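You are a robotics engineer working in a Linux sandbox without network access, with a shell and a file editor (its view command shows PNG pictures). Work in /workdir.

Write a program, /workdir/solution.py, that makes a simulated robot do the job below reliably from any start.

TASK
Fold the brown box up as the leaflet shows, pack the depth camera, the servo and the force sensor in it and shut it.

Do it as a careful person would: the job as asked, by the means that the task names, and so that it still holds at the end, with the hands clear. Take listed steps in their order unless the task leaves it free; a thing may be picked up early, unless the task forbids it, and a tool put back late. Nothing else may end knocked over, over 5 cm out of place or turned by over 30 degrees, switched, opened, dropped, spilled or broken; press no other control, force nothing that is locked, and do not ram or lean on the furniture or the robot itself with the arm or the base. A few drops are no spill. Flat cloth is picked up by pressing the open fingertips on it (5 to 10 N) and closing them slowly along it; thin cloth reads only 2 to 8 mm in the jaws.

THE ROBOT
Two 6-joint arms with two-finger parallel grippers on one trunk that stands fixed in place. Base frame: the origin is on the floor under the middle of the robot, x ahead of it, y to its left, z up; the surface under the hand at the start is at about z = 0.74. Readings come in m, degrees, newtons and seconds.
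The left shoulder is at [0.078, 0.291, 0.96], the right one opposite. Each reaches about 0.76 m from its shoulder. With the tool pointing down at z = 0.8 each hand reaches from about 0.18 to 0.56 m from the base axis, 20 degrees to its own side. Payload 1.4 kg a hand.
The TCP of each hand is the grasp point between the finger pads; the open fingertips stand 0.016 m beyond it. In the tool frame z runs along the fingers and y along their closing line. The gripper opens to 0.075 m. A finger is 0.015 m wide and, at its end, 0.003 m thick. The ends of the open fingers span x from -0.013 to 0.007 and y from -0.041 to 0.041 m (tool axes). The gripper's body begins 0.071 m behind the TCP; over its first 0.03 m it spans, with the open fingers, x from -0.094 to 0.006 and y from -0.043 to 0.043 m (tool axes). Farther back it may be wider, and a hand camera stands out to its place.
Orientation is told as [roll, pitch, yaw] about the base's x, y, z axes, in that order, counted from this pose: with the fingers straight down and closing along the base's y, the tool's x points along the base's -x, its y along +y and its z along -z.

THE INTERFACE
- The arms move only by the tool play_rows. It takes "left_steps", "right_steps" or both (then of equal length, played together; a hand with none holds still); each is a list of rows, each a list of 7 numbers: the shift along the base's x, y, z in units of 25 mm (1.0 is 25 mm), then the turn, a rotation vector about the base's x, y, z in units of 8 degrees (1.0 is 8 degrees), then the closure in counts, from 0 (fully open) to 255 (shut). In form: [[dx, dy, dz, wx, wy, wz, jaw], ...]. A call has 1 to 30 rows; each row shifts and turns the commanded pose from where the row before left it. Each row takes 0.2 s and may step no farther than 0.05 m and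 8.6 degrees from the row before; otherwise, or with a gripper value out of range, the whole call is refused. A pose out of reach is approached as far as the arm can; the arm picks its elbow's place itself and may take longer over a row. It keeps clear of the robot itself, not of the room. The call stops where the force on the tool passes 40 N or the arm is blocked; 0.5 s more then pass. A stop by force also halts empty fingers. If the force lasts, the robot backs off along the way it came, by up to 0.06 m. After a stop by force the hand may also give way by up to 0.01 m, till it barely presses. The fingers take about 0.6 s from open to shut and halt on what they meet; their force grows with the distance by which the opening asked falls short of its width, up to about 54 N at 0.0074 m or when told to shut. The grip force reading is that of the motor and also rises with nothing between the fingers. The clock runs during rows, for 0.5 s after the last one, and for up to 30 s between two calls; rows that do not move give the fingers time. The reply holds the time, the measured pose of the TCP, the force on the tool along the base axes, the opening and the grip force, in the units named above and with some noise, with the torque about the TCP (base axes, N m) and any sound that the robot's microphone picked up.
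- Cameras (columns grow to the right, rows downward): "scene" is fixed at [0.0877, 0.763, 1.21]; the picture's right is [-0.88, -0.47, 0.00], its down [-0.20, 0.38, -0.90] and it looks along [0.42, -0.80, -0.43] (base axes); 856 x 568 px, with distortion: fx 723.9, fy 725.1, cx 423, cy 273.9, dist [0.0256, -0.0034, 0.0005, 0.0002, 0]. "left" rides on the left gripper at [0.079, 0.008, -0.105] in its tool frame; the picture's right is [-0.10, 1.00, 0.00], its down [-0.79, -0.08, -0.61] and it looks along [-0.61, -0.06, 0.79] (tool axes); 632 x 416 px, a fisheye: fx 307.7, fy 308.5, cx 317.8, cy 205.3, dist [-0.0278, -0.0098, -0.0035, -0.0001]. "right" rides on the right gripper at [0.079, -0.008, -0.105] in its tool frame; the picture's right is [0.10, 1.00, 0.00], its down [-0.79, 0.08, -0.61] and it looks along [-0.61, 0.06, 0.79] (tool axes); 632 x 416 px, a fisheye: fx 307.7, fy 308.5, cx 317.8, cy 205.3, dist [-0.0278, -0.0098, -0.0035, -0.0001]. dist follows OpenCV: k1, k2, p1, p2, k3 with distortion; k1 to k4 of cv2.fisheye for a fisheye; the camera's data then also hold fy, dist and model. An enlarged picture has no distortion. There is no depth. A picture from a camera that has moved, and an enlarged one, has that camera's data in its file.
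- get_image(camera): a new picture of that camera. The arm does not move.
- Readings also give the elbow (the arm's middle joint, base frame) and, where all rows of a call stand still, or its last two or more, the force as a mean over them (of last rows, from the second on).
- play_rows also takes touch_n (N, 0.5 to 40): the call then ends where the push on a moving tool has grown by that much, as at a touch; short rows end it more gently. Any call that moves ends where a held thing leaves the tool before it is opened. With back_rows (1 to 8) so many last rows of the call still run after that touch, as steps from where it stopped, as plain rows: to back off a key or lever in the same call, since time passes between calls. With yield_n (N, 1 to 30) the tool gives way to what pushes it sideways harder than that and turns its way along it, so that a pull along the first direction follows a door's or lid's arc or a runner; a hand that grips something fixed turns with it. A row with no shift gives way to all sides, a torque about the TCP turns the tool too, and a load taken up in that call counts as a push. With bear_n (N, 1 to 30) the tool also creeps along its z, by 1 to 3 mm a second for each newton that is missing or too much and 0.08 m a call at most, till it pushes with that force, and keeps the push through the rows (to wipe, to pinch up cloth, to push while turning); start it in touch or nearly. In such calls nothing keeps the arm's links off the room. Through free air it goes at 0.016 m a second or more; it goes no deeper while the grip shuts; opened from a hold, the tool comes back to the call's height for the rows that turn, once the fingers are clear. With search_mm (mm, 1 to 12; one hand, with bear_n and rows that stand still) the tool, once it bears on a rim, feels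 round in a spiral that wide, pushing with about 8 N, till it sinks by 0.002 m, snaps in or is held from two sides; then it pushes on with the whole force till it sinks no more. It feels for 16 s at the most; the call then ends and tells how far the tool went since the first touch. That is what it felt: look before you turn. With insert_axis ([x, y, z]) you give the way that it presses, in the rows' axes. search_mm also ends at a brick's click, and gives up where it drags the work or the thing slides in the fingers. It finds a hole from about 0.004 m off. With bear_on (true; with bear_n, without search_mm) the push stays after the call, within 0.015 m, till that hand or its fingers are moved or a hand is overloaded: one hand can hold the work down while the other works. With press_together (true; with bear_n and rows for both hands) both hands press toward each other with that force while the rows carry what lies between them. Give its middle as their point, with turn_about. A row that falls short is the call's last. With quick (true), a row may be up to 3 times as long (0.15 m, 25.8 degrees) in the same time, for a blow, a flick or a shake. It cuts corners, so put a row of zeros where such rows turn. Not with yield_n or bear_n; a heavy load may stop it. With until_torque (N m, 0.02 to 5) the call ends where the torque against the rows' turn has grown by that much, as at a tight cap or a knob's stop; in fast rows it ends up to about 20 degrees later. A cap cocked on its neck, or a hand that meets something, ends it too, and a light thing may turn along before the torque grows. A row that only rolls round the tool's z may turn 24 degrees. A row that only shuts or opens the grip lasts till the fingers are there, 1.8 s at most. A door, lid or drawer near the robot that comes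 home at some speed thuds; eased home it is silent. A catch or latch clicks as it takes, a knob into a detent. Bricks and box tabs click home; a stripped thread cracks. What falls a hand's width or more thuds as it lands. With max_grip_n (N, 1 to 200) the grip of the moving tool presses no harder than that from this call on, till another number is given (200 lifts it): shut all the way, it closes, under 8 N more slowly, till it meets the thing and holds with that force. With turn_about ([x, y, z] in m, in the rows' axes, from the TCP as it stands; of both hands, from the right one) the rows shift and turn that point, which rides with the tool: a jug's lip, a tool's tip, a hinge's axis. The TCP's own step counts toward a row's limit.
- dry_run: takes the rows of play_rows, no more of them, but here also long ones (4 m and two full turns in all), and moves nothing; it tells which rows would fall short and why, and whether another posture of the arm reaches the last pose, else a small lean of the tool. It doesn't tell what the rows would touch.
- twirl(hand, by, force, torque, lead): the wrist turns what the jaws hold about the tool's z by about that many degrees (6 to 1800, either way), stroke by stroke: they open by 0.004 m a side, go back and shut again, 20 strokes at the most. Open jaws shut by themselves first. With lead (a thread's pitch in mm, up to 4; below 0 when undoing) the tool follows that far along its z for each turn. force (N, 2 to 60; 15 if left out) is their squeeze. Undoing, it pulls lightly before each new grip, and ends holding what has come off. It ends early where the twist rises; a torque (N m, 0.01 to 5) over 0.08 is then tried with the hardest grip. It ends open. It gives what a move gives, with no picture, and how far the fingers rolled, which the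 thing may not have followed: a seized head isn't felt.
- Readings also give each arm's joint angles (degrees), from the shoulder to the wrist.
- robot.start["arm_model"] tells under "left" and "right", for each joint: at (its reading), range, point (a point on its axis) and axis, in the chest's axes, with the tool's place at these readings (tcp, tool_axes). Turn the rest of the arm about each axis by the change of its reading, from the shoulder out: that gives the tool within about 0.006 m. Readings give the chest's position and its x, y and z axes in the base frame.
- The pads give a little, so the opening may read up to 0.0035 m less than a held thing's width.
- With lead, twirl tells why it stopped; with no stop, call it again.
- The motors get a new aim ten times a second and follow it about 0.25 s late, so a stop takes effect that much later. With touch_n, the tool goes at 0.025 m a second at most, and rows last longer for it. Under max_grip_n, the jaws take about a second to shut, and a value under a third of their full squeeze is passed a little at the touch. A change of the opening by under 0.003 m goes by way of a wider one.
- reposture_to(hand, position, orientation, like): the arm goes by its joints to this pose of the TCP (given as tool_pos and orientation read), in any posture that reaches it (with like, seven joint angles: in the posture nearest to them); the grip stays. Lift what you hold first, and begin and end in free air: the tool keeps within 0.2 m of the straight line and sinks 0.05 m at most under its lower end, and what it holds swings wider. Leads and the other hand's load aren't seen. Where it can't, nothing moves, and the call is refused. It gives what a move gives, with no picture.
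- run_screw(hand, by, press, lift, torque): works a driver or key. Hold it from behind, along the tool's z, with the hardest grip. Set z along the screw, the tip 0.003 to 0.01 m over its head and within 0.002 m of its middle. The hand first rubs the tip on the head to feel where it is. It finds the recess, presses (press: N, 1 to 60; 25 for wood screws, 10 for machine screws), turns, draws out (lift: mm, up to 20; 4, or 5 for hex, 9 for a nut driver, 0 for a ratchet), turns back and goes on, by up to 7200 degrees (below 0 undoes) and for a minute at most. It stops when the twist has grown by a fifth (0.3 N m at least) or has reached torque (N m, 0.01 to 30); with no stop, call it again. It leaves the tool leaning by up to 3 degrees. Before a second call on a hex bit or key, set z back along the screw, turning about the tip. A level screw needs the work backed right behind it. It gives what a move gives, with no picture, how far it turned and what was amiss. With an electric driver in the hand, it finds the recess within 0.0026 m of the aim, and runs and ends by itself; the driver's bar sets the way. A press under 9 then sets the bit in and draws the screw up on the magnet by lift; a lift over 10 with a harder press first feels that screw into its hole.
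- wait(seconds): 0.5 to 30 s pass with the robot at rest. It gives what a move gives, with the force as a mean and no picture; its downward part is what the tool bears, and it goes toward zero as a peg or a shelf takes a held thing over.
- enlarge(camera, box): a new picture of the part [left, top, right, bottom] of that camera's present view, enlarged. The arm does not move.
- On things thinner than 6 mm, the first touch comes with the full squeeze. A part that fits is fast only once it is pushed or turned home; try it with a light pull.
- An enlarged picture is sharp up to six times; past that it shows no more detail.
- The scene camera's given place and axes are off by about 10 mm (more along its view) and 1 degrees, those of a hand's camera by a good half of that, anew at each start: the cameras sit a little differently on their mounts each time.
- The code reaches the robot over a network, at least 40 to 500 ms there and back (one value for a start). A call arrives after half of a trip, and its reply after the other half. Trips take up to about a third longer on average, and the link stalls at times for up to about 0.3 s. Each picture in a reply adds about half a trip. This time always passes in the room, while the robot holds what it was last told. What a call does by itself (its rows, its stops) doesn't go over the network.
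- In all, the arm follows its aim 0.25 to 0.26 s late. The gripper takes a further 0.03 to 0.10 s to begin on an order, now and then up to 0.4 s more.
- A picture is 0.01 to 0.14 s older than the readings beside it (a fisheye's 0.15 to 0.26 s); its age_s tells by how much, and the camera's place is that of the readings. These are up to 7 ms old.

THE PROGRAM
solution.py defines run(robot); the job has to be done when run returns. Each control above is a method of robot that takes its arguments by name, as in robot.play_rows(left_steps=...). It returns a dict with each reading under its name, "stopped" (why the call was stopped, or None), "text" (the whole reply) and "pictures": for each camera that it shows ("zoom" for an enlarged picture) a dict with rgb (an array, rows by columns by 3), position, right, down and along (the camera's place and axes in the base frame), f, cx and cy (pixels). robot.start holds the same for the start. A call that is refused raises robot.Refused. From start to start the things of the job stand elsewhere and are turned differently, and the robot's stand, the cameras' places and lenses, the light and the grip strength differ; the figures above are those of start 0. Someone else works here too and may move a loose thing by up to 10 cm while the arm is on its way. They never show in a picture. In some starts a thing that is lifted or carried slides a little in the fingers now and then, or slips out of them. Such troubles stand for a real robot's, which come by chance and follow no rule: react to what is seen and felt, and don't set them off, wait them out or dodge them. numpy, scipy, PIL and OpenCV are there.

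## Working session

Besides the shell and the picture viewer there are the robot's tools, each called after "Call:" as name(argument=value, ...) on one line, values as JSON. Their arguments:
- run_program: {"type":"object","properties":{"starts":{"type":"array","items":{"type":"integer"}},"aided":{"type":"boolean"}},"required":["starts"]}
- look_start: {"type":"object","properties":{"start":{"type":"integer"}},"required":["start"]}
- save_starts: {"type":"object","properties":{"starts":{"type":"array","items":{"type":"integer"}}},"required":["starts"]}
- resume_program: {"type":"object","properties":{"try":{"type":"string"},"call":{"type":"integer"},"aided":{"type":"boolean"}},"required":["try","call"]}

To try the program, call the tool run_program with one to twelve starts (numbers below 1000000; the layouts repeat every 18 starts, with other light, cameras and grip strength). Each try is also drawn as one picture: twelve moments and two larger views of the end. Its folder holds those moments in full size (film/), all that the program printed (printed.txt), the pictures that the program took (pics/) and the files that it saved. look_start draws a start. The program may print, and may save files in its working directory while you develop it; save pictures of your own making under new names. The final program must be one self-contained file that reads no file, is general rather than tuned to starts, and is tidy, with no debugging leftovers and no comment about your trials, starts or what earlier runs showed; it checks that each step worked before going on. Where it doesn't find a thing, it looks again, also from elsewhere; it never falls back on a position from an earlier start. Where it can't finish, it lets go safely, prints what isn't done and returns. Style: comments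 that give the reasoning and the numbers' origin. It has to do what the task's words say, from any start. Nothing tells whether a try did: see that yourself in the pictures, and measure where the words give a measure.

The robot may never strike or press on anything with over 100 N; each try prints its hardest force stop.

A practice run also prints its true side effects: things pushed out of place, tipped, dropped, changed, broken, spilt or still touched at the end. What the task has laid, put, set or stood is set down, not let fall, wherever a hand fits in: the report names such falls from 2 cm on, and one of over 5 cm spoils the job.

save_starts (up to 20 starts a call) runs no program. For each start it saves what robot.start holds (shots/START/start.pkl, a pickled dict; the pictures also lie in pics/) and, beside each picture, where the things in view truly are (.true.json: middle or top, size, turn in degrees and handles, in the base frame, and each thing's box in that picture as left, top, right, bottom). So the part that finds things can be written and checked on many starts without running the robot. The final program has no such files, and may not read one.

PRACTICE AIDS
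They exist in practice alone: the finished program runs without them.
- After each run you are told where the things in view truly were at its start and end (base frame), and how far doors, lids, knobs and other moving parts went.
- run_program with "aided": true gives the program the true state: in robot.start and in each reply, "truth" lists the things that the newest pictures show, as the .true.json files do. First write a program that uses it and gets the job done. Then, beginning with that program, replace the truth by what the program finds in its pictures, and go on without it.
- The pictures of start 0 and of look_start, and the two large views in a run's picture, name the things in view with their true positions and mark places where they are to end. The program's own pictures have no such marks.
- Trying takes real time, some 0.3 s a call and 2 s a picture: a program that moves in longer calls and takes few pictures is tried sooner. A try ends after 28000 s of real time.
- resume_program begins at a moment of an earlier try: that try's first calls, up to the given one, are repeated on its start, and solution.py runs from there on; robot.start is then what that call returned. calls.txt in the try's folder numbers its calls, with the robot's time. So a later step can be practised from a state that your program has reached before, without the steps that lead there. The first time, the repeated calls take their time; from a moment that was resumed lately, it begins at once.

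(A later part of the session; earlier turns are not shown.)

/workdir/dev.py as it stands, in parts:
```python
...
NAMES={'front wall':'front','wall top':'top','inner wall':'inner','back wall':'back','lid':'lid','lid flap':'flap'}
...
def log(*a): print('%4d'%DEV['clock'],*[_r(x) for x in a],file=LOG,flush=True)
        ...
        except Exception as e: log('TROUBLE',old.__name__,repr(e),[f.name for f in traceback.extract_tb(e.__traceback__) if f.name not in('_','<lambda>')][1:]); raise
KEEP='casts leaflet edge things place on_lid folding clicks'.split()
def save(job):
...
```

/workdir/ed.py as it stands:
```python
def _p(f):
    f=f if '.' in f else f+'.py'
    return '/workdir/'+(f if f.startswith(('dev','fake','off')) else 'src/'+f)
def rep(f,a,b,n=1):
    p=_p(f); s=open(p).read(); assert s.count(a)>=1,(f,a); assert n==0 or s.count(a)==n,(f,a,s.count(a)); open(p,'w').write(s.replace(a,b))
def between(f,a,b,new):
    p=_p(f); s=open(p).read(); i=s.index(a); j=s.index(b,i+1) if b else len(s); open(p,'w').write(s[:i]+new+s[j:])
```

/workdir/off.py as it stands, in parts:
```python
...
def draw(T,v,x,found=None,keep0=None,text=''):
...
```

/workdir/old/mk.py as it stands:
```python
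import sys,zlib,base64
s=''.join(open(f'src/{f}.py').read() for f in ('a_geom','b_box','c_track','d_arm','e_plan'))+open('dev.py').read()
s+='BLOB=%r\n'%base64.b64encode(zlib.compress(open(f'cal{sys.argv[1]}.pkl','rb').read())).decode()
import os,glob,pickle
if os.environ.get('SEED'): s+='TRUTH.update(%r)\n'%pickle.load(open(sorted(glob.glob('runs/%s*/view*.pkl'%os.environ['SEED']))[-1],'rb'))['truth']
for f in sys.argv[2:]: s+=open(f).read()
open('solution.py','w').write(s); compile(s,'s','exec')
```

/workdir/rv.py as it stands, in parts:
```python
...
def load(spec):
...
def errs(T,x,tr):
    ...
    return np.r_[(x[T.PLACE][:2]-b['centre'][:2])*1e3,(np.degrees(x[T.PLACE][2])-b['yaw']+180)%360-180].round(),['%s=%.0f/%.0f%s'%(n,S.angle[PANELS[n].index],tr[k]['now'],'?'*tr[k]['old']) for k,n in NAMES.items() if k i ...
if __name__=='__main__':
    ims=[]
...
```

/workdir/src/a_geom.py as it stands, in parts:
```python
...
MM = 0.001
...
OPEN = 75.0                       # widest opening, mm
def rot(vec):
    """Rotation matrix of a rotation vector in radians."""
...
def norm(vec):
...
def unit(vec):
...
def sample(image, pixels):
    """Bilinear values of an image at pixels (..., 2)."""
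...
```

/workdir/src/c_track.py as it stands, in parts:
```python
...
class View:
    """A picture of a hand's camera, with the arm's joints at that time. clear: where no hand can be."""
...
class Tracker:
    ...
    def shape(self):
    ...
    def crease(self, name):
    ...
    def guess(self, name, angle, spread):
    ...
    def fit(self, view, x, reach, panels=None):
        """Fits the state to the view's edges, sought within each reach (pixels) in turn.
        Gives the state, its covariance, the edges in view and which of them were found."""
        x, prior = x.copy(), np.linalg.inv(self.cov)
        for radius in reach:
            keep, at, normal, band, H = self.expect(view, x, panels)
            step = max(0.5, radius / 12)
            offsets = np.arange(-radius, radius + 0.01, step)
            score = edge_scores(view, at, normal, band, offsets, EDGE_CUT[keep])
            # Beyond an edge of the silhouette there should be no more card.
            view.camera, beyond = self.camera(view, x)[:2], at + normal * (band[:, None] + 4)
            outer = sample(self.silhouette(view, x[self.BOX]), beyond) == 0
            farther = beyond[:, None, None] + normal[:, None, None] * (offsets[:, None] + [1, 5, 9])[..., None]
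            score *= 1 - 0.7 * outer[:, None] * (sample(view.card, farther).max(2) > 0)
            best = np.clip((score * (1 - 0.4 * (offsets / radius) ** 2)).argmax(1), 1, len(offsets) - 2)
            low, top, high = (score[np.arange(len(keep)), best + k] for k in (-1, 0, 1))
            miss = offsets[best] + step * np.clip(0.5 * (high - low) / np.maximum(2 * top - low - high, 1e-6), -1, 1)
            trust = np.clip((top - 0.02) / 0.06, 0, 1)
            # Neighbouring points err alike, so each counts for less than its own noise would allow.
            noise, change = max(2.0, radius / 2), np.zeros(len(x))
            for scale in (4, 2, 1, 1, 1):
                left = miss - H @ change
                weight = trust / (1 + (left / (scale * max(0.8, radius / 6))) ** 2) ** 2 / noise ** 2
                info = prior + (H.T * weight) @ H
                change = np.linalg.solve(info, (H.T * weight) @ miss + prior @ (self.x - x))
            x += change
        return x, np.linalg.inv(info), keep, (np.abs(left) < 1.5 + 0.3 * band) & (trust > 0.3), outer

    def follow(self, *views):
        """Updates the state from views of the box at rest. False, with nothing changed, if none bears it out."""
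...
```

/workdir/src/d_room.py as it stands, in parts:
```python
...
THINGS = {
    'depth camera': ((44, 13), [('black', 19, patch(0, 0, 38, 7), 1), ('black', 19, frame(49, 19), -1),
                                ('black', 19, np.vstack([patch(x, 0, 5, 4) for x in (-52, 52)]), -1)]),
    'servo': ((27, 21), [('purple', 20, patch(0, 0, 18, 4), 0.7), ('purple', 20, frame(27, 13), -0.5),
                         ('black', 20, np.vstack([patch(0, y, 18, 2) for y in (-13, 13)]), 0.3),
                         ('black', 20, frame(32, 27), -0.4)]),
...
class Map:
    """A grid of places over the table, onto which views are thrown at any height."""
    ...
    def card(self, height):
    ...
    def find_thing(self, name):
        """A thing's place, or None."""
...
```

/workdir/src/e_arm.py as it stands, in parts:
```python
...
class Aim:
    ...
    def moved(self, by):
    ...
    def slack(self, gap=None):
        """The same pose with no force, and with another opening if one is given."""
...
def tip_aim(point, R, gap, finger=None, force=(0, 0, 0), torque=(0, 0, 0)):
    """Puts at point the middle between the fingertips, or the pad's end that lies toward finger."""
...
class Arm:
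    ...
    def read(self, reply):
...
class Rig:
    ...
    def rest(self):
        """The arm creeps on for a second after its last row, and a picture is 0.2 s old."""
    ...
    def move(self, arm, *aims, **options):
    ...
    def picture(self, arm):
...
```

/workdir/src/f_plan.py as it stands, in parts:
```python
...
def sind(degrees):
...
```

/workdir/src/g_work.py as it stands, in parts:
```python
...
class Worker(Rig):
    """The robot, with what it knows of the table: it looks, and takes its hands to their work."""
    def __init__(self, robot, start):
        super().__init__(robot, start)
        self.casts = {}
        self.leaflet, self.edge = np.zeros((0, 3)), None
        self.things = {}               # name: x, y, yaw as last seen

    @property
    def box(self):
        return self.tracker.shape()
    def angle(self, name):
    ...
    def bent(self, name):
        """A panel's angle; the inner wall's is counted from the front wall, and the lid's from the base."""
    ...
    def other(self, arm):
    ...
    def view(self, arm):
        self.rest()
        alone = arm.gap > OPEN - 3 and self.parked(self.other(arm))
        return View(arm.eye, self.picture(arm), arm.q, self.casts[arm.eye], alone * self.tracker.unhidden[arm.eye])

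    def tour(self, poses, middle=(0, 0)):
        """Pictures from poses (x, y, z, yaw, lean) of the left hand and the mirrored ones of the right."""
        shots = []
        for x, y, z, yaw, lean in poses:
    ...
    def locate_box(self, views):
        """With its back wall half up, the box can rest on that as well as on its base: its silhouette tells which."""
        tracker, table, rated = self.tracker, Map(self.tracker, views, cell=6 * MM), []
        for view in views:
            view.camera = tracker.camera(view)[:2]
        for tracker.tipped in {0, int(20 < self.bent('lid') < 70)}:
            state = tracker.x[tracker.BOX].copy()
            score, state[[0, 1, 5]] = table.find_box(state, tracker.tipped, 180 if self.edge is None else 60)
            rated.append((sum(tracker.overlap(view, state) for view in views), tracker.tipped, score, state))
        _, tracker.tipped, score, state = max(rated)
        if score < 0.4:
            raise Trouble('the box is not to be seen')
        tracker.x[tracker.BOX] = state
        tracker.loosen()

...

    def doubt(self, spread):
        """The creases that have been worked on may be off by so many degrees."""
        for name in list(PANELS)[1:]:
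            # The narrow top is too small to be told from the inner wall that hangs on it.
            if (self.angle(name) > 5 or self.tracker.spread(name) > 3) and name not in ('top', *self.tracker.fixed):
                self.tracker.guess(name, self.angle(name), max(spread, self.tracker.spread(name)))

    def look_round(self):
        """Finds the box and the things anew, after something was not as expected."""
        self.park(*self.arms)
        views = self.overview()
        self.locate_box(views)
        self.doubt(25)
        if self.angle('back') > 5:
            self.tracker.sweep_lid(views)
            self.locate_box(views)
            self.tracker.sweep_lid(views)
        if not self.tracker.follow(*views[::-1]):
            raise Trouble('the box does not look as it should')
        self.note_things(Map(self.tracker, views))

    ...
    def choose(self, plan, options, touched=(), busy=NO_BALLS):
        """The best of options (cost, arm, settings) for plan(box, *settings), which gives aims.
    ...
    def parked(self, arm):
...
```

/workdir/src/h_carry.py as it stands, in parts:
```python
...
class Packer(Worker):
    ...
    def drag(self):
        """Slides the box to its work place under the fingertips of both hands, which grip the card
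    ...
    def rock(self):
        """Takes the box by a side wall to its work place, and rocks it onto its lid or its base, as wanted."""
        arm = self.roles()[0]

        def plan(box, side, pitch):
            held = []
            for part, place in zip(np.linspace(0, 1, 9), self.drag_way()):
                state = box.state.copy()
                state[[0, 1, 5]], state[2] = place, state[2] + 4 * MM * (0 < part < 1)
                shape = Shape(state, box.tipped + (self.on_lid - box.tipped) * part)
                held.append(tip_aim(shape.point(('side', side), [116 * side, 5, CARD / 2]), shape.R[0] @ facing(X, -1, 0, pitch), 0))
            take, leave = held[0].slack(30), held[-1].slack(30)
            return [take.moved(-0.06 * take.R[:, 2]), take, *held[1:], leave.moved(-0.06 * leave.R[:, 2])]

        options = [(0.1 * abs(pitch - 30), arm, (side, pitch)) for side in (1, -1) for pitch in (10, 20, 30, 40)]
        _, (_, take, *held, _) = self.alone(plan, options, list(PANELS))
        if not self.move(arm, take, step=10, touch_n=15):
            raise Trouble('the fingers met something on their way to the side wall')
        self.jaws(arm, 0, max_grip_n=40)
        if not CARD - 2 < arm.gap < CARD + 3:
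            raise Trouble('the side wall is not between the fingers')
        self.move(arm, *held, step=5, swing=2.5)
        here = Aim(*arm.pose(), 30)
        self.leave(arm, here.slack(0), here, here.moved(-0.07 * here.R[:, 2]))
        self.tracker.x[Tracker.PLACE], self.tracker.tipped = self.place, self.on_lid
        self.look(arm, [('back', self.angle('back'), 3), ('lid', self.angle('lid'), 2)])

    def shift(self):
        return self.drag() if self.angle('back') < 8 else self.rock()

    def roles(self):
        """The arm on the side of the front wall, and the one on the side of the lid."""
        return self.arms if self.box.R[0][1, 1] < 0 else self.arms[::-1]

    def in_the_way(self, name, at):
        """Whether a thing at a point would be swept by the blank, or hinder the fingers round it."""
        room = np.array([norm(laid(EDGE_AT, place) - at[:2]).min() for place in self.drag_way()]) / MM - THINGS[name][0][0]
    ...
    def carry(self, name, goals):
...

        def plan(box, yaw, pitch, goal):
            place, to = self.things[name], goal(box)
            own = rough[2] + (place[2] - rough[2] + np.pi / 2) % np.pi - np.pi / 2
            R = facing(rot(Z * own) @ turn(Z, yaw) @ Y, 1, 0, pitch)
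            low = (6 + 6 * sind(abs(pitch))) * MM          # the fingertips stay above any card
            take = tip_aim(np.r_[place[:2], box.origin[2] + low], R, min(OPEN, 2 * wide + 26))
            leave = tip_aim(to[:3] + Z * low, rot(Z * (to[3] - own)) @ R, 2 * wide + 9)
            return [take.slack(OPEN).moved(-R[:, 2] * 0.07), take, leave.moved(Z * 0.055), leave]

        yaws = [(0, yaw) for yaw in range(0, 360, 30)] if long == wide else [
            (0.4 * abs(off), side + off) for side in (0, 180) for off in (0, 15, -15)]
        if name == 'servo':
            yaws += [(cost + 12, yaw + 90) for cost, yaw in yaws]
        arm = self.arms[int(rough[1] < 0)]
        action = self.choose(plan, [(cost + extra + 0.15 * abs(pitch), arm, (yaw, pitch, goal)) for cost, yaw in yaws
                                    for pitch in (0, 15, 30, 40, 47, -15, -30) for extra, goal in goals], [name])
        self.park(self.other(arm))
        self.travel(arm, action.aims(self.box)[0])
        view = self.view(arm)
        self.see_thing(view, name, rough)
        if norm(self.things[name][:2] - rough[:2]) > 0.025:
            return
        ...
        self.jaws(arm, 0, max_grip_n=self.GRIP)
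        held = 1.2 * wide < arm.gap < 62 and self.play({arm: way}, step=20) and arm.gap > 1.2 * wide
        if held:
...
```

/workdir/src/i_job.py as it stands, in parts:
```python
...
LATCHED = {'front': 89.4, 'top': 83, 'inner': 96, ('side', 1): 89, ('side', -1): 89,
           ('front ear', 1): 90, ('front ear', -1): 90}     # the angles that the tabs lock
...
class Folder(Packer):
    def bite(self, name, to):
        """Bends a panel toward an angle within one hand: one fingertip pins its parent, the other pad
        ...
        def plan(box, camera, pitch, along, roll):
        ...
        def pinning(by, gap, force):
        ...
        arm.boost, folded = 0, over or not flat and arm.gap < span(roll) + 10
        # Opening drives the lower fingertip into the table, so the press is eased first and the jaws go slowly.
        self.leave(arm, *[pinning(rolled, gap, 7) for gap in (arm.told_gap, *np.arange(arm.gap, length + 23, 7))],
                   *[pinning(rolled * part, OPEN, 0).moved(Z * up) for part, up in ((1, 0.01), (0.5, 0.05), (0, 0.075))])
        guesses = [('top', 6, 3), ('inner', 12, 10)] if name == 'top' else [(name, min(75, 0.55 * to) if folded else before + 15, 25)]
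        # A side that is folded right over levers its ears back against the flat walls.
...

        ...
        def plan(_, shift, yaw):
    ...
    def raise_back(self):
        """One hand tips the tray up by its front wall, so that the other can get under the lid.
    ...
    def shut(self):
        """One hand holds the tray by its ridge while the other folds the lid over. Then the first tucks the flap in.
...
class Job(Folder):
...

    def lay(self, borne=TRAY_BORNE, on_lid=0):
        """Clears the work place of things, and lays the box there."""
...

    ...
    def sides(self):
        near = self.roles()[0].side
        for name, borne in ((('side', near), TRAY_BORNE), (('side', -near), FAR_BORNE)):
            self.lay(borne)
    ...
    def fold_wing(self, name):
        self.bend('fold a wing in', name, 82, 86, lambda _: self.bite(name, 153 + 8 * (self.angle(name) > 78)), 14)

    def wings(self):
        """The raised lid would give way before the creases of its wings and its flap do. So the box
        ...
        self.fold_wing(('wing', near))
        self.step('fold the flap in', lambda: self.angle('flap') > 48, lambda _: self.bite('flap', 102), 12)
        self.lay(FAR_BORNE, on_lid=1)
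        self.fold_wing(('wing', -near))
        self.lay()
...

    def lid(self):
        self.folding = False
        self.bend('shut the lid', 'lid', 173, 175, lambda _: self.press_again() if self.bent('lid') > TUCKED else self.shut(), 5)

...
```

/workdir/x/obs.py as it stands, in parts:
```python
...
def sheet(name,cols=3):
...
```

View /workdir/v/b.jpg

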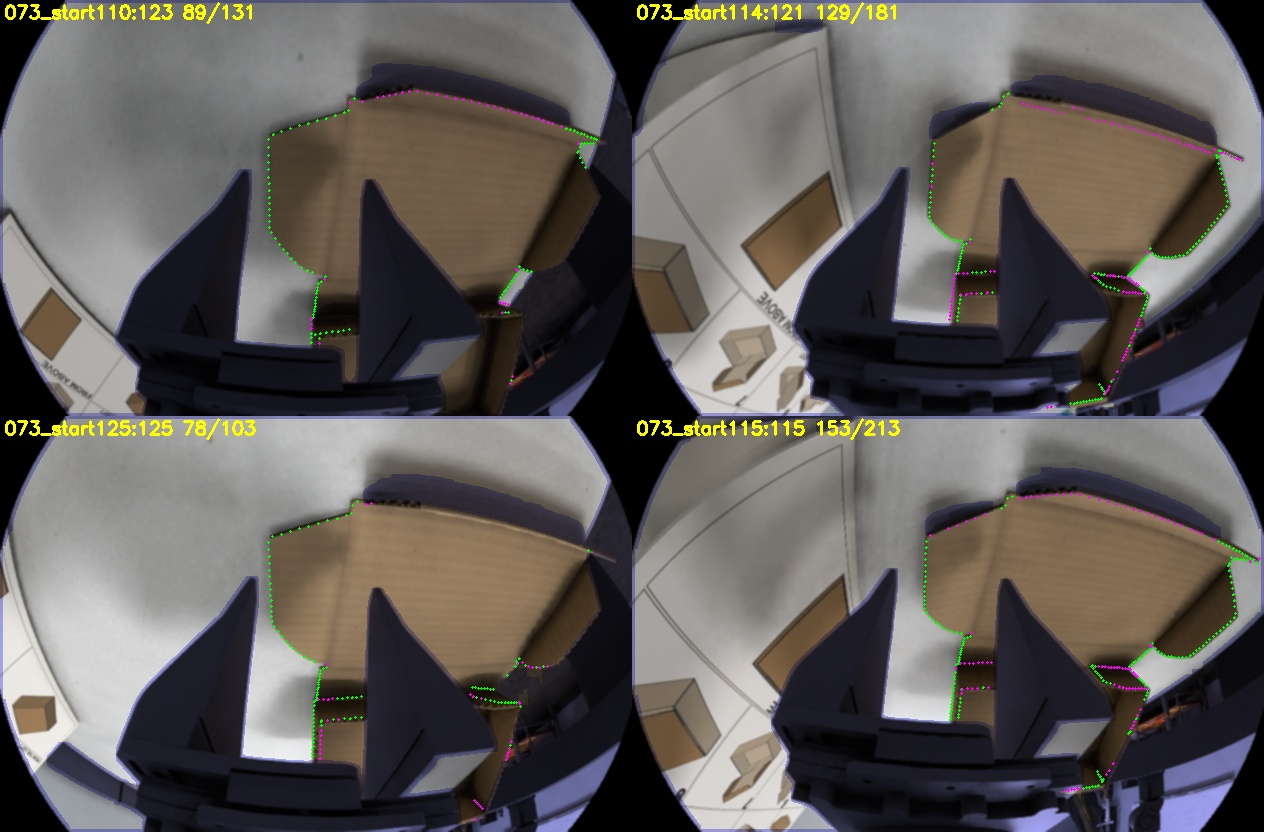

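View /workdir/v/a.jpg

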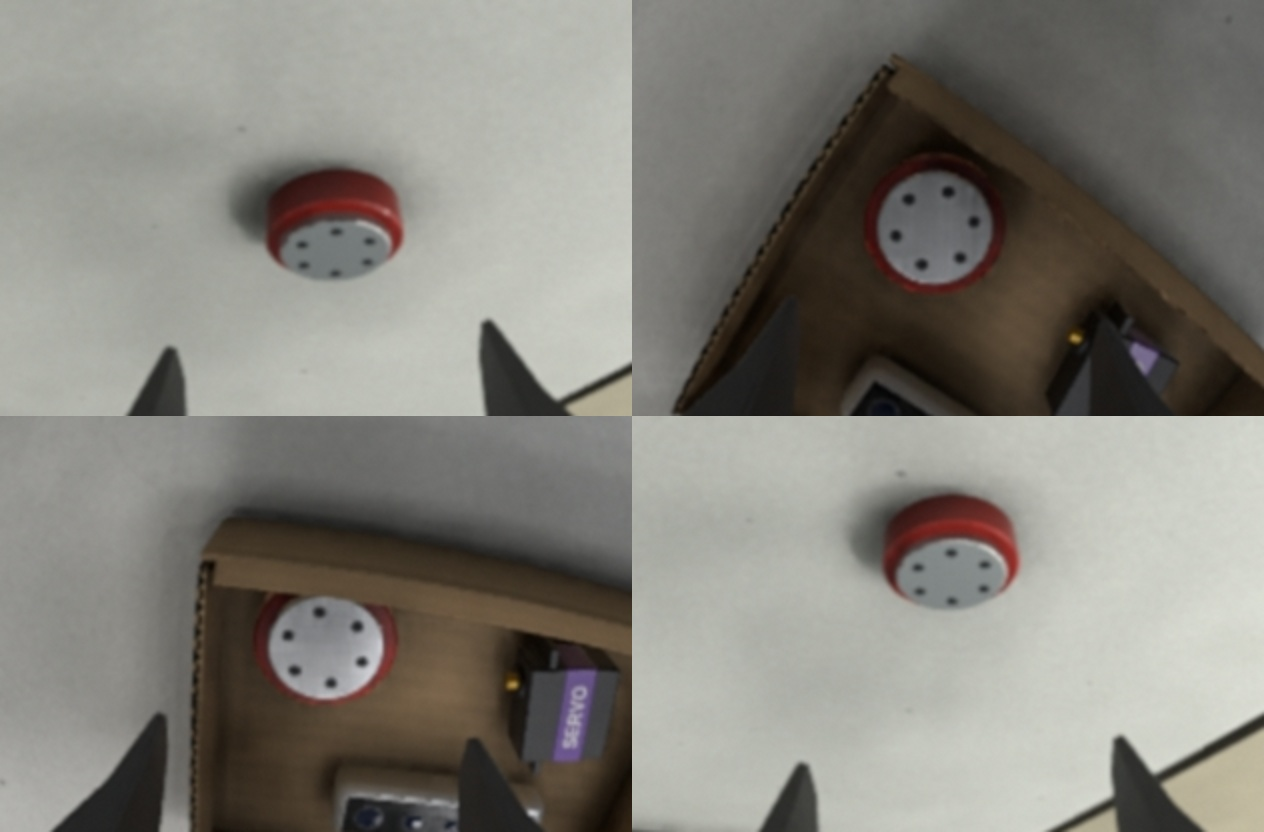

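```bash
cd /workdir; cat > t30.py <<'E'
from rv import *
rows={n:[] for n in THINGS}
for f in sorted(glob.glob(f'runs/{sys.argv[1]}/log.txt')):
    d=f.split('/')[1]; L=[l.split() for l in open(f) if '  thing ' in l]; cnt={}
    for w in L: cnt[w[2]]=cnt.get(w[2],0)+1
    for w in L:
        name=w[3] if w[3]=='servo' else w[3]+' '+w[4]; k=int(w[2])
        if cnt[w[2]]>1: continue
        try: T,vs,tr=load(f'{d}:{k}')
        except FileNotFoundError: continue
        if name not in tr or tr[name]['old']: continue
        t=np.array(tr[name]['centre']); M=Map(T,vs,t[:2],(.07,.07),2*MM); p=M.find_thing(name)
        if p is None: continue
        off=T.shape().t[0][:2]-tr['brown box']['centre'][:2]; c=M.cameras[0][0]-t; u=unit(c[:2]); e=(p[:2]-t[:2]-off)*1e3
        rows[name].append((norm(c[:2])/c[2],e@u,e@[-u[1],u[0]],t[2]>.7515))
for n,r in rows.items():
    r=np.array(r); print(n)
    for lo,hi in((0,.35),(.35,.6),(.6,.9),(.9,1.3),(1.3,9)):
      for inb in (0,1):
        s=r[(r[:,0]>lo)&(r[:,0]<=hi)&(r[:,3]==inb)]
        if len(s): print('  ',inb,len(s),'tan %.2f along %.1f+-%.1f across +-%.1f'%(s[:,0].mean(),np.median(s[:,1]),s[:,1].std(),s[:,2].std()))
E
python3 t30.py '07[123]_*'; grep -h -A9 "use carry" runs/07[123]_*/log.txt | awk '/use carry/{u=$5" "$6} /thing/{n=$4} /\. carry/{c++; if(c==2) print n,u,$(NF-1)} /use carry/{c=0}' | awk '{k=$1" "$3; a[k]=a[k]" "$4} END{for(k in a) print k,":",a[k]}' | sort
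```

```text
depth camera
   0 3 tan 0.25 along -2.3+-9.5 across +-6.9
   1 1 tan 0.20 along 0.8+-0.0 across +-0.0
   0 3 tan 0.43 along -2.2+-5.0 across +-1.6
   1 23 tan 0.54 along -0.7+-1.4 across +-0.7
   0 27 tan 0.78 along 0.4+-4.4 across +-2.2
   1 12 tan 0.71 along -1.5+-1.5 across +-1.2
   0 1 tan 0.94 along -8.7+-0.0 across +-0.0
   1 4 tan 1.05 along -3.5+-2.5 across +-0.5
   0 7 tan 1.71 along 2.4+-2.8 across +-1.3
   1 1 tan 1.41 along -2.0+-0.0 across +-0.0
servo
   0 3 tan 0.18 along 4.7+-3.1 across +-0.4
   1 6 tan 0.32 along 0.1+-0.5 across +-4.1
   0 76 tan 0.43 along 2.0+-2.1 across +-3.8
   1 21 tan 0.42 along 0.1+-1.8 across +-4.1
   0 9 tan 0.81 along 10.6+-6.4 across +-2.7
   1 7 tan 0.74 along 2.5+-0.6 across +-2.9
   1 3 tan 0.98 along -7.7+-6.1 across +-1.7
   0 3 tan 1.67 along -2.3+-3.9 across +-1.1
force sensor
   0 11 tan 0.22 along -0.8+-1.6 across +-0.8
   1 10 tan 0.27 along -1.2+-0.9 across +-1.0
   0 78 tan 0.42 along -0.7+-2.0 across +-1.4
   1 26 tan 0.39 along -2.3+-1.6 across +-0.9
   0 4 tan 0.74 along 2.8+-1.8 across +-1.8
   1 1 tan 0.81 along -0.7+-0.0 across +-0.0
   0 4 tan 1.05 along 10.5+-3.5 across +-2.4
   1 3 tan 0.97 along -0.6+-0.3 across +-0.6
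   0 6 tan 1.42 along 12.8+-2.2 across +-1.4
depth -15 :  25.5
depth 0 :  25.7 25.6 25.3
depth 15 :  25.3 25.3 25.7 25.5 25.4 25.2 25.4 25.3 25.7 25.3 25.5 25.5 25.5 25.3 25.5 25.3 25.4 25.4 25.4 25.6 25.1 25.3 25.8 25.6 25.3 25.6 25.6 25.1 25.2
depth 30 :  25.8 25.3 25.4 25.3 25.1
depth 40 :  0.3 25.1
depth 47 :  25.1
force -15 :  46.6 47.1 47.1 47 46.9
force 0 :  47 47 46.9 47 46.7 46.8 46.5 46.4 46.7 46 46.4 46.6 46.4 46.5 46.4 47.2 0.2 46.5 46.8 47.1 47 46.8 46.7 46.4 46.6 46.3 46.8 47 46.9 46.7 47.1 46.5 46.7 46.8 46.2 46.2 46.6 46.5 46.6 46.7 46.7 47.1 46.8 46.2 46.6 46.4 46.3 46.6 46.5 46.5 46.8 46.6 74.8 46.8 46.6 47 47.3 46.9
force 15 :  46.8 46.8 55.8
force 30 :  46.4 46.4 0 0.1 0 46.2
servo -15 :  37.2
servo 0 :  41.5 41.1 37.5 41 41 37.6 37.3 37.1 35.8 41.6 37.4 37.4 37.4 35.3 36 41.2 37.6 37.2 41.4 41.1 37.6 37.2 36.8 37.4 37.2 37.8 41.2 41 41.3 36.9 41.2 36 36 37.3 41.3 37.2 41.2 41.1 40.9 37.8 37.3 37.4 37.6 37.3 37.3 37.3 37.2 37.5 37.6 37.7 37.1
servo 15 :  41 41.1 41.4 41.1 74.2 47.1 37.1 41.2 75.1 36
servo 30 :  38.9
servo 40 :  45.9 39.1
```

```bash
cd /workdir; python3 - <<'E'
from ed import *
# hand mask for any opening
rep('g_work',"""        self.rest()
        alone = arm.gap > OPEN - 3 and self.parked(self.other(arm))
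        return View(arm.eye, self.picture(arm), arm.q, self.casts[arm.eye], alone * self.tracker.unhidden[arm.eye])
""","""        self.rest()
        # Where the open hand shows is known; each finger comes in by up to 2.5 pixels for each mm that it is shut.
        shift = int(2.5 * max(0, OPEN - arm.gap))
        clear = cv2.erode(self.tracker.unhidden[arm.eye], np.ones((shift // 3 + 1, 2 * shift + 1), np.uint8))
        alone = arm.grip < 5 and self.parked(self.other(arm))
        return View(arm.eye, self.picture(arm), arm.q, self.casts[arm.eye], alone * clear)
""")
rep('c_track',"""        return x, np.linalg.inv(info), keep, (np.abs(left) < 1.5 + 0.3 * band) & (trust > 0.3), outer
""","""        found = (np.abs(left) < 1.5 + 0.3 * band) & (trust > 0.3)
        return x, np.linalg.inv(info), keep, found, outer & (found | (sample(view.free, beyond) > 0.5))
""")
rep('c_track',"Gives the state, its covariance, the edges in view and which of them were found.","Gives the state, its covariance, the edges in view, which of them were found and which are on the outline.")
# tipped states
rep('g_work','''"""With its back wall half up, the box can rest on that as well as on its base: its silhouette tells which."""''',
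'''"""With its back wall half up, the box can rest on that as well as on its base, and can even
        stay balanced on the crease between them: its silhouette tells which."""''')
rep('g_work',"for tracker.tipped in {0, int(20 < self.bent('lid') < 70)}:","for tracker.tipped in (0, 0.77, 1) if self.rocked else (0,):")
rep('g_work',"""        self.things = {}               # name: x, y, yaw as last seen
""","""        self.things = {}               # name: x, y, yaw as last seen
        self.finished = []             # creases that a look from afar would only make less certain
        self.rocked = False            # whether the box may be off its base
""")
rep('g_work','''    def doubt(self, spread):
        """The creases that have been worked on may be off by so many degrees."""''','''    def doubt(self, spread, but=()):
        """The creases that have been worked on may be off by so many degrees."""''')
rep('g_work',"not in ('top', *self.tracker.fixed):","not in ('top', *self.tracker.fixed, *but):")
rep('g_work',"""        self.doubt(25)
        if self.angle('back') > 5:""","""        self.doubt(25, self.finished)
        if self.angle('back') > 5 and not self.tracker.tipped:""")
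rep('i_job',"""self.bite(name, 153 + 8 * (self.angle(name) > 78)), 14)
""","""self.bite(name, 153 + 8 * (self.angle(name) > 78)), 14)
        self.finished.append(name)
""")
rep('i_job',"""        near = self.roles()[0].side
        self.lay([(92, 69)""","""        near, self.rocked = self.roles()[0].side, True
        self.finished += [('back ear', 1), ('back ear', -1), 'back']
        self.lay([(92, 69)""")
rep('i_job',"""lambda _: self.bite('flap', 102), 12)
""","""lambda _: self.bite('flap', 102), 12)
        self.finished.append('flap')
""")
rep('i_job',"""    def lid(self):
        self.folding = False
""","""    def lid(self):
        self.folding = self.rocked = False
""")
# leave a bitten panel without lifting it
rep('i_job',"""        # Opening drives the lower fingertip into the table, so the press is eased first and the jaws go slowly.
""","""        # Opening drives the lower fingertip into the table, so the press is eased first and the jaws go slowly.
        # That fingertip comes out of the crease as it rises, or it would take the panel up with it.
        inward = -crease.out * (0 if over else 0.012)
""")
rep('i_job',"pinning(rolled * part, OPEN, 0).moved(Z * up) for","pinning(rolled * part, OPEN, 0).moved(Z * up + inward) for")
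rep('h_carry',"""    def shift(self):
        return self.drag() if self.angle('back') < 8 else self.rock()

""","")
rep('i_job',"""    def lay(self,""","""    def shift(self):
        if self.angle('back') < 8:
            return self.drag()
        # The box balances on its back crease when it is rocked by 30 degrees, so it must go well beyond that.
        if self.on_lid and not self.tracker.tipped and self.angle('back') < 35:
            self.raise_back()
        self.rock()

    def lay(self,""")
# picking
rep('h_carry',"def plan(box, yaw, pitch, goal):","def plan(box, yaw, pitch, goal, spare):")
rep('h_carry',"""            low = (6 + 6 * sind(abs(pitch))) * MM          # the fingertips stay above any card
            take = tip_aim(np.r_[place[:2], box.origin[2] + low], R, min(OPEN, 2 * wide + 26))
            leave = tip_aim(to[:3] + Z * low, rot(Z * (to[3] - own)) @ R, 2 * wide + 9)
""","""            # The fingertips stay above any card. A round thing slips out unless the pads' lowest part meets its middle.
            off = (Z * (5.5 + 5 * sind(abs(pitch))) + unit(R[:, 0] * [1, 1, 0]) * (long == wide) * (1 - 0.27 * pitch)) * MM
            take = tip_aim(np.r_[place[:2], box.origin[2]] + off, R, min(OPEN, 2 * wide + spare))
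            leave = tip_aim(to[:3] + rot(Z * (to[3] - own)) @ off, rot(Z * (to[3] - own)) @ R, 2 * wide + 9)
""")
rep('h_carry',"""        action = self.choose(plan, [(cost + extra + 0.15 * abs(pitch), arm, (yaw, pitch, goal)) for cost, yaw in yaws
                                    for pitch in (0, 15, 30, 40, 47, -15, -30) for extra, goal in goals], [name])
""","""        action = self.choose(plan, [(cost + extra + 0.15 * abs(pitch) + (26 - spare) / 2, arm, (yaw, pitch, goal, spare))
                                    for cost, yaw in yaws for pitch in (0, 15, 30, 40, 47, -15, -30)
                                    for extra, goal in goals for spare in (26, 12)], [name])
""")
rep('h_carry',"if not self.move(arm, take, step=10, touch_n=15):\n            self.move(arm, hover)","if not self.move(arm, hover.slack(take.gap), take, step=10, touch_n=15):\n            self.move(arm, hover.slack(take.gap))")
rep('h_carry',"""        held = 1.2 * wide < arm.gap < 62 and""","""        # No thing reads over 48 mm in the jaws, unless a wall of the box is caught with it.
        held = 1.2 * wide < arm.gap < 50 and""")
rep('dev',"KEEP='casts leaflet","KEEP='finished rocked casts leaflet")
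E
python3 mk.py; cat rall.py; grep -h "\. carry" runs/0[67]*/log.txt | awk '$NF>15 && $(NF-1)>47.3{print $(NF-1)}' | sort -n | uniq -c
```

```text
# rall.py RUNGLOB [every] : redo all follows offline, list failures/large errors
from rv import *
n=bad=0
for f in sorted(glob.glob(f'runs/{sys.argv[1]}/view*.pkl'))[::int((sys.argv[2:] or [1])[0])]:
    spec=f.split('/')[1]+':'+f[-7:-4]
    if 'more' not in pickle.load(open(f,'rb')) or int(f[-7:-4])<=16: continue
    T,vs,tr=load(spec); ok=T.follow(*vs); e,a=errs(T,T.x if ok else vs[-1].last[0],tr); n+=1
    a=[x for x in a if not x.endswith('?') and not x.startswith(('top','inner')) and abs(eval(x.split('=')[1].replace('/','-(')+')'))>4]
    if not ok or a or abs(e[:2]).max()>25: bad+=1; print(spec,ok,['%d/%d'%(v.last[2][v.last[3]].sum(),v.last[3].sum()) for v in vs][:3],e,*a[:4])
print(n,bad)
      3 51.3
      3 53
      3 55.8
```

```bash
cd /workdir; python3 - <<'E'
from ed import *
rep('g_work',"by up to 2.5 pixels","by up to 2 pixels")
rep('g_work',"int(2.5 * max(0, OPEN - arm.gap))","int(2 * max(0, OPEN - arm.gap))")
rep('h_carry',"""        # No thing reads over 48 mm in the jaws, unless a wall of the box is caught with it.
        held = 1.2 * wide < arm.gap < 50 and""","""        # Too wide an opening tells that a wall of the box is caught as well.
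        held = 1.2 * wide < arm.gap < min(2 * long + 3, 62) and""")
E
python3 mk.py; cat > t31.py <<'E'
# redo looks with the gap-dependent hand mask
from rv import *
import re
def gapof(spec):
    d,n=spec.split(':'); g={}; pk={}
    for l in open(f'runs/{d}/log.txt'):
        for m in re.finditer(r' ([lr]) \[(\S+) (\S+) (\S+)\] \[.*?\] g (\S+) (\S+)',l): g[m[1]]=float(m[5]),float(m[6]); pk[m[1]]=float(m[4])>200 and 'travel' in l
        if f' look {n} ' in l: e=l.split()[3].lower(); return (*g[e],pk.get('lr'[e=='l'],0))
def load2(spec):
    T,vs,tr=load(spec); gap,grip,parked=gapof(spec)
    if len(vs)<3:
        shift=int(2*max(0,OPEN-gap)); vs=[View(*a[:4],(grip<5 and parked)*cv2.erode(T.unhidden[a[0]],np.ones((shift//3+1,2*shift+1),np.uint8))) for a in load.args]
    return T,vs,tr,gap,parked
if __name__=='__main__':
  if '*' in sys.argv[1]:
    n=bad=0
    for f in sorted(glob.glob(f'runs/{sys.argv[1]}/view*.pkl')):
        spec=f.split('/')[1]+':%d'%int(f[-7:-4])
        if 'more' not in pickle.load(open(f,'rb')) or int(f[-7:-4])<=16: continue
        T,vs,tr,gap,parked=load2(spec)
        if gap>72 or not parked: continue
        ok=T.follow(*vs); e,a=errs(T,T.x if ok else vs[-1].last[0],tr); n+=1
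        a=[x for x in a if not x.endswith('?') and not x.startswith(('top','inner')) and abs(eval(x.split('=')[1].replace('/','-(')+')'))>5]
        sh=vs[-1].last[2][vs[-1].last[3]].mean()
        if not ok or a or sh<.75: bad+=1; print(spec,gap,ok,['%d/%d'%(v.last[2][v.last[3]].sum(),v.last[3].sum()) for v in vs][:3],e,*a[:3],flush=True)
    print(n,bad)
  else:
    ims=[]
    for spec in sys.argv[1:]:
        T,vs,tr,gap,parked=load2(spec); ok=T.follow(*vs); print(spec,gap,parked,ok,*errs(T,vs[-1].last[0],tr))
        for v in vs[-1:]:
            x,keep,found,outer=v.last; ims.append(draw(T,v,x,found,keep,spec+' %d/%d'%(found[outer].sum(),outer.sum())))
    sheet(ims,min(2,len(ims)))
E
grep -A4 "use hold_down" runs/073_start116/log.txt | grep look | head -2;  python3 t31.py 073_start116:146 073_start110:123 073_start114:121 073_start116:$(grep -A4 "use hold_down" runs/073_start116/log.txt | grep look | head -1 | awk '{print $3}')
```

```text
 641   look 62 L 203/216 [419 62 -176] [2 1 -0]  be-=-1/-1
 688   look 65 L 116/120 [419 62 -176] [2 1 0] 
073_start116:146 57.1 True True [ 2. 16. -0.] ['flap=49/45', "('back ear', 1)=76/86", "('wing', 1)=84/87"]
073_start110:123 51.1 True True [ 0. 11. -0.] ["('back ear', 1)=80/85", "('wing', 1)=81/88"]
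073_start114:121 46.9 True True [-2. 13. -0.] ['back=36/39', "('back ear', 1)=83/87"]
073_start116:62 15.2 True True [ 2.  1. -0.] []
```

View /workdir/v/a.jpg

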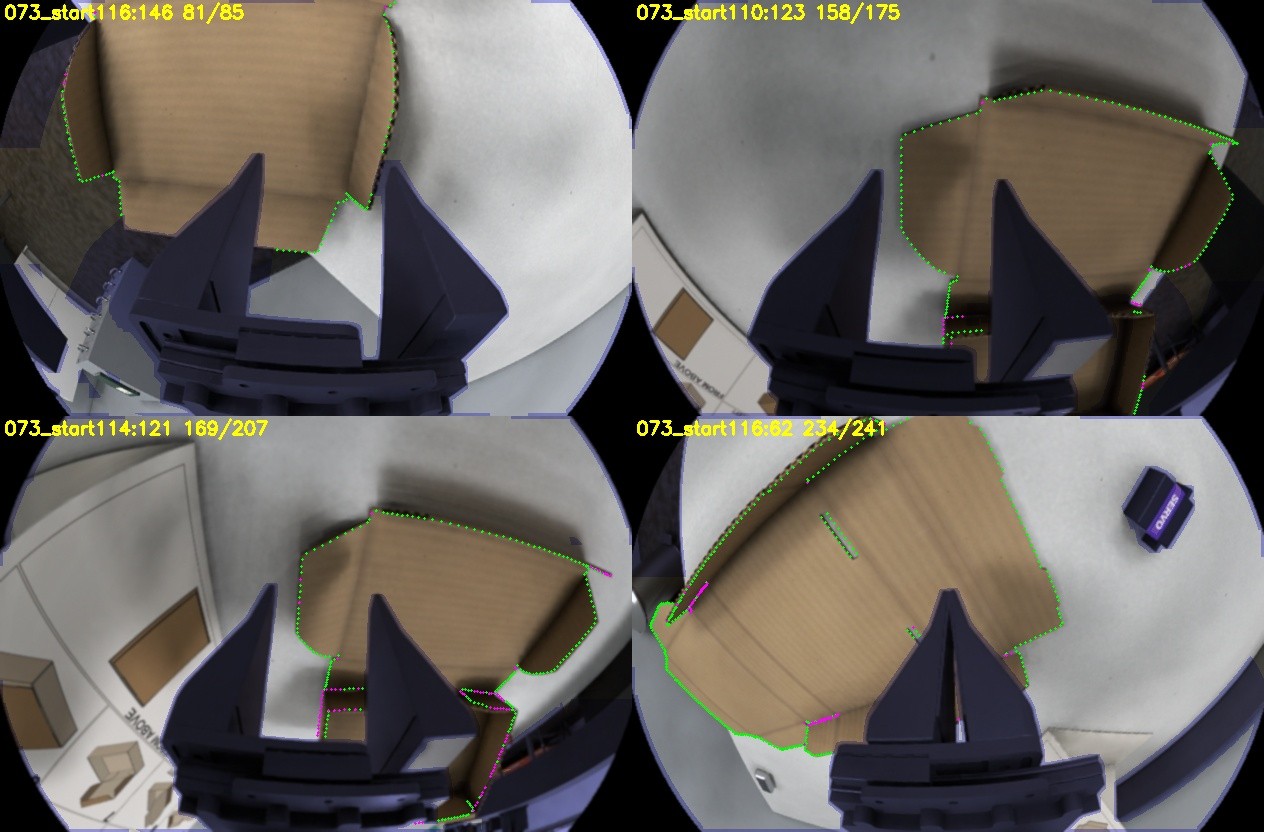

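```bash
cd /workdir; cat > t20.py <<'E'
from rv import *
for f in sorted(glob.glob(f'runs/{sys.argv[1]}/log.txt')):
    d=f.split('/')[1]; txt=open(f).read(); txt=txt[txt.index('STAGE wings'):]
    ks=[(int(l.split()[2]),'STAGE lid' in txt[:txt.index(l)],l) for l in txt.split('\n') if '  look ' in l and l.count(',')>=7]
    for k,lid,l in ks[:5]:
        T,vs,tr=load(f'{d}:{k}')
        W=Worker.__new__(Worker); W.tracker=T; W.edge=pickle.load(open(sorted(glob.glob(f'runs/{d}/state_1???.pkl'))[0],'rb'))['job']['edge']
        W.park=lambda *a:None; W.arms=[]; W.overview=lambda:vs[::-1]; W.things={}; W.rocked=not lid; T.fixed=LATCHED
        W.finished=[('back ear',1),('back ear',-1),'back','flap',('wing',1)]+[('wing',-1)]*lid
        for kk,n in NAMES.items():
            if n in W.finished+['lid'] and not (lid and n in('back','lid')): T.guess(n,62 if lid and n=='flap' else tr[kk]['now']-2*(n!='lid'),1.5)
        if not lid: T.tipped=1
        try: W.look_round(); ok=''
        except Trouble as e: ok='FAIL'
        off=T.shape().t[0][:2]-tr['brown box']['centre'][:2]
        print(d[4:],k,ok,T.tipped,'z%.0f'%(tr['brown box']['centre'][2]*1e3-741),'%.0f+%.0f / %.0f+%.0f'%(W.angle('back'),W.angle('lid'),tr['back wall']['now'],tr['lid']['now']),(off*1e3).round(),errs(T,T.x,tr)[1] if not lid else '',flush=True)
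E
(timeout 550 python3 t20.py '073_*' > /tmp/a.txt 2>&1 & timeout 550 python3 t31.py '073_start1[12][0469]*' > /tmp/b.txt 2>&1; wait); cat /tmp/a.txt /tmp/b.txt | cut -c1-170
```

```text
start108 143  0 z0 88+90 / 87+94 [8. 0.] 
start110 124  1 z45 39+-0 / 40+-0 [ 0. -3.] []
start110 138  0 z0 37+-3 / 36+-1 [ 0. -5.] ["('wing', -1)=80/77"]
start110 167  0 z0 88+88 / 87+93 [ 1. -5.] 
start112 147  0 z0 88+90 / 87+93 [-10.  -2.] 
start113 134  0 z0 33+3 / 37+-2 [-4. -3.] ['back=33/37', 'lid=3/-2', 'flap=53/57', "('back ear', 1)=86/89"]
start113 163  0 z0 88+88 / 87+94 [-3. -4.] 
start114 124  0.77 z34 38+0 / 39+-0 [-3. -1.] ["('wing', -1)=80/77"]
start114 136  1 z44 39+-0 / 39+-0 [-2. -0.] []
start114 163  0 z0 88+89 / 87+94 [-3. -1.] 
start115 137  0 z0 89+88 / 87+94 [-4.  2.] 
start116 147  1 z44 39+0 / 39+-0 [1. 1.] []
start116 156  1 z44 39+0 / 39+-0 [1. 1.] []
start116 165  1 z44 39+0 / 39+-0 [1. 1.] []
start116 174  1 z44 39+0 / 39+-0 [1. 1.] []
start116 183  1 z44 39+-0 / 39+-0 [1. 1.] []
start117 163  0 z0 88+88 / 87+93 [-5.  4.] 
start119 136  0 z0 40+-0 / 40+-0 [3. 6.] []
start119 159  0 z0 40+-0 / 40+-0 [3. 7.] []
start121 176  0 z0 88+89 / 87+93 [-1. -7.] 
start124 152  0 z0 88+89 / 87+93 [ 7. -6.] 
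start125 131  0.77 z35 39+-0 / 39+-0 [ 3. -0.] ['top=83/80', "('back ear', -1)=84/87?", "('wing', -1)=80/77"]
start125 140  0.77 z35 39+-0 / 39+-0 [ 2. -0.] ['top=83/80', "('back ear', -1)=84/87?"]
start125 149  0.77 z35 39+-0 / 39+-0 [2. 1.] ['top=83/80']
start125 158  0.77 z35 38+0 / 39+-0 [2. 0.] ['top=83/80', "('wing', -1)=80/77"]
start125 185  0 z0 89+88 / 87+93 [ 4. -1.] 
073_start110:38 62.2 True ['111/124'] [-0. -5.  0.] ('side', 1)=77/83
073_start110:41 57.9 True ['107/118'] [-0. -4. -0.] ('side', 1)=77/83
073_start110:44 53.8 True ['113/120'] [ 0. -5.  1.] ('side', 1)=75/83
073_start110:47 66.5 True ['110/150'] [-2. -6.  0.]
073_start110:123 51.1 True ['158/175'] [ 0. 11. -0.] ('wing', 1)=81/88
073_start110:135 46.1 True ['151/172'] [-0. 11. -0.] ('back ear', -1)=80/86
073_start110:148 56.1 False ['104/170'] [ 1.  4. -0.] flap=68/61
073_start114:132 66.7 False ['122/208'] [-0. 10. -4.] back=29/39 lid=8/-0 flap=73/64
073_start114:135 30.3 False ['185/267'] [-3.  5. -0.] back=32/39
073_start114:144 30.7 False ['139/246'] [-3.  6. -0.] back=32/39
073_start114:145 30.2 True ['164/223'] [-1.  1. -0.]
073_start114:147 25.3 True ['103/146'] [-2. -2.  0.]
073_start114:150 25.7 False ['81/118'] [-2. -2. -0.]
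073_start114:158 0.1 True ['182/227'] [-0. -2. -0.] back=47/40
073_start116:140 50.1 True ['143/154'] [ 2. 16. -0.] ('back ear', 1)=79/86
073_start116:143 46.0 True ['149/158'] [ 3. 16.  0.] ('back ear', 1)=77/86
073_start116:146 57.1 True ['81/85'] [ 2. 16. -0.] ('back ear', 1)=76/86
073_start116:155 55.4 True ['64/75'] [ 2. 14. -0.] flap=36/45 ('back ear', 1)=78/86 ('wing', 1)=81/87
073_start116:164 56.1 False ['42/83'] [-3.  8.  1.] back=32/39 flap=-1/45 ('back ear', -1)=98/90
073_start116:173 53.2 False ['37/80'] [-6.  5.  2.] back=32/39 flap=-0/45 ('back ear', -1)=98/90
073_start116:182 54.2 False ['35/81'] [-5.  6.  1.] back=32/39 flap=-1/45 ('back ear', -1)=97/90
073_start116:191 53.7 False ['33/79'] [-3.  7.  1.] back=31/39 flap=-0/45 ('back ear', 1)=92/86
073_start116:200 54.7 False ['39/85'] [-0.  5.  0.] back=32/39 flap=0/45 ('back ear', 1)=92/86
073_start116:209 54.6 False ['41/84'] [-1.  7.  0.] back=32/39 flap=0/45 ('back ear', 1)=92/86
073_start116:218 54.1 False ['40/83'] [-1.  6.  1.] back=31/39 flap=0/45 ('back ear', -1)=98/90
073_start116:227 54.9 False ['38/86'] [-2.  5.  1.] back=32/39 flap=1/45 ('back ear', -1)=98/90
073_start116:236 54.8 False ['40/85'] [-1.  6.  1.] back=32/39 flap=1/45 ('back ear', -1)=97/90
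073_start116:245 54.2 False ['39/84'] [-1.  5.  0.] back=32/39 flap=1/45 ('back ear', -1)=99/90
073_start119:127 57.0 True ['148/201'] [  5. -10.   0.]
073_start119:154 46.2 True ['115/131'] [5. 4. 1.] ('wing', 1)=100/94
073_start119:168 55.8 False ['5/105'] [ -9.   8. -26.] ('wing', 1)=101/94
/workdir/t31.py:24: RuntimeWarning: Mean of empty slice.
  sh=vs[-1].last[2][vs[-1].last[3]].mean()
numpy/_core/_methods.py:144: RuntimeWarning: invalid value encountered in s
  ret = ret.dtype.type(ret / rcount)
073_start124:18 37.7 False ['0/0'] [ 4. -2. -0.]
073_start124:47 69.9 True ['142/155'] [ 8. -5. -0.] ('side', 1)=77/83
073_start124:50 57.6 True ['102/126'] [ 6. -5.  0.] ('side', 1)=73/83
073_start124:53 55.7 True ['171/193'] [ 6. -7. -1.] ('side', 1)=74/83
073_start124:64 0.0 True ['159/214'] [ 6. -5. -1.]
185 36
```

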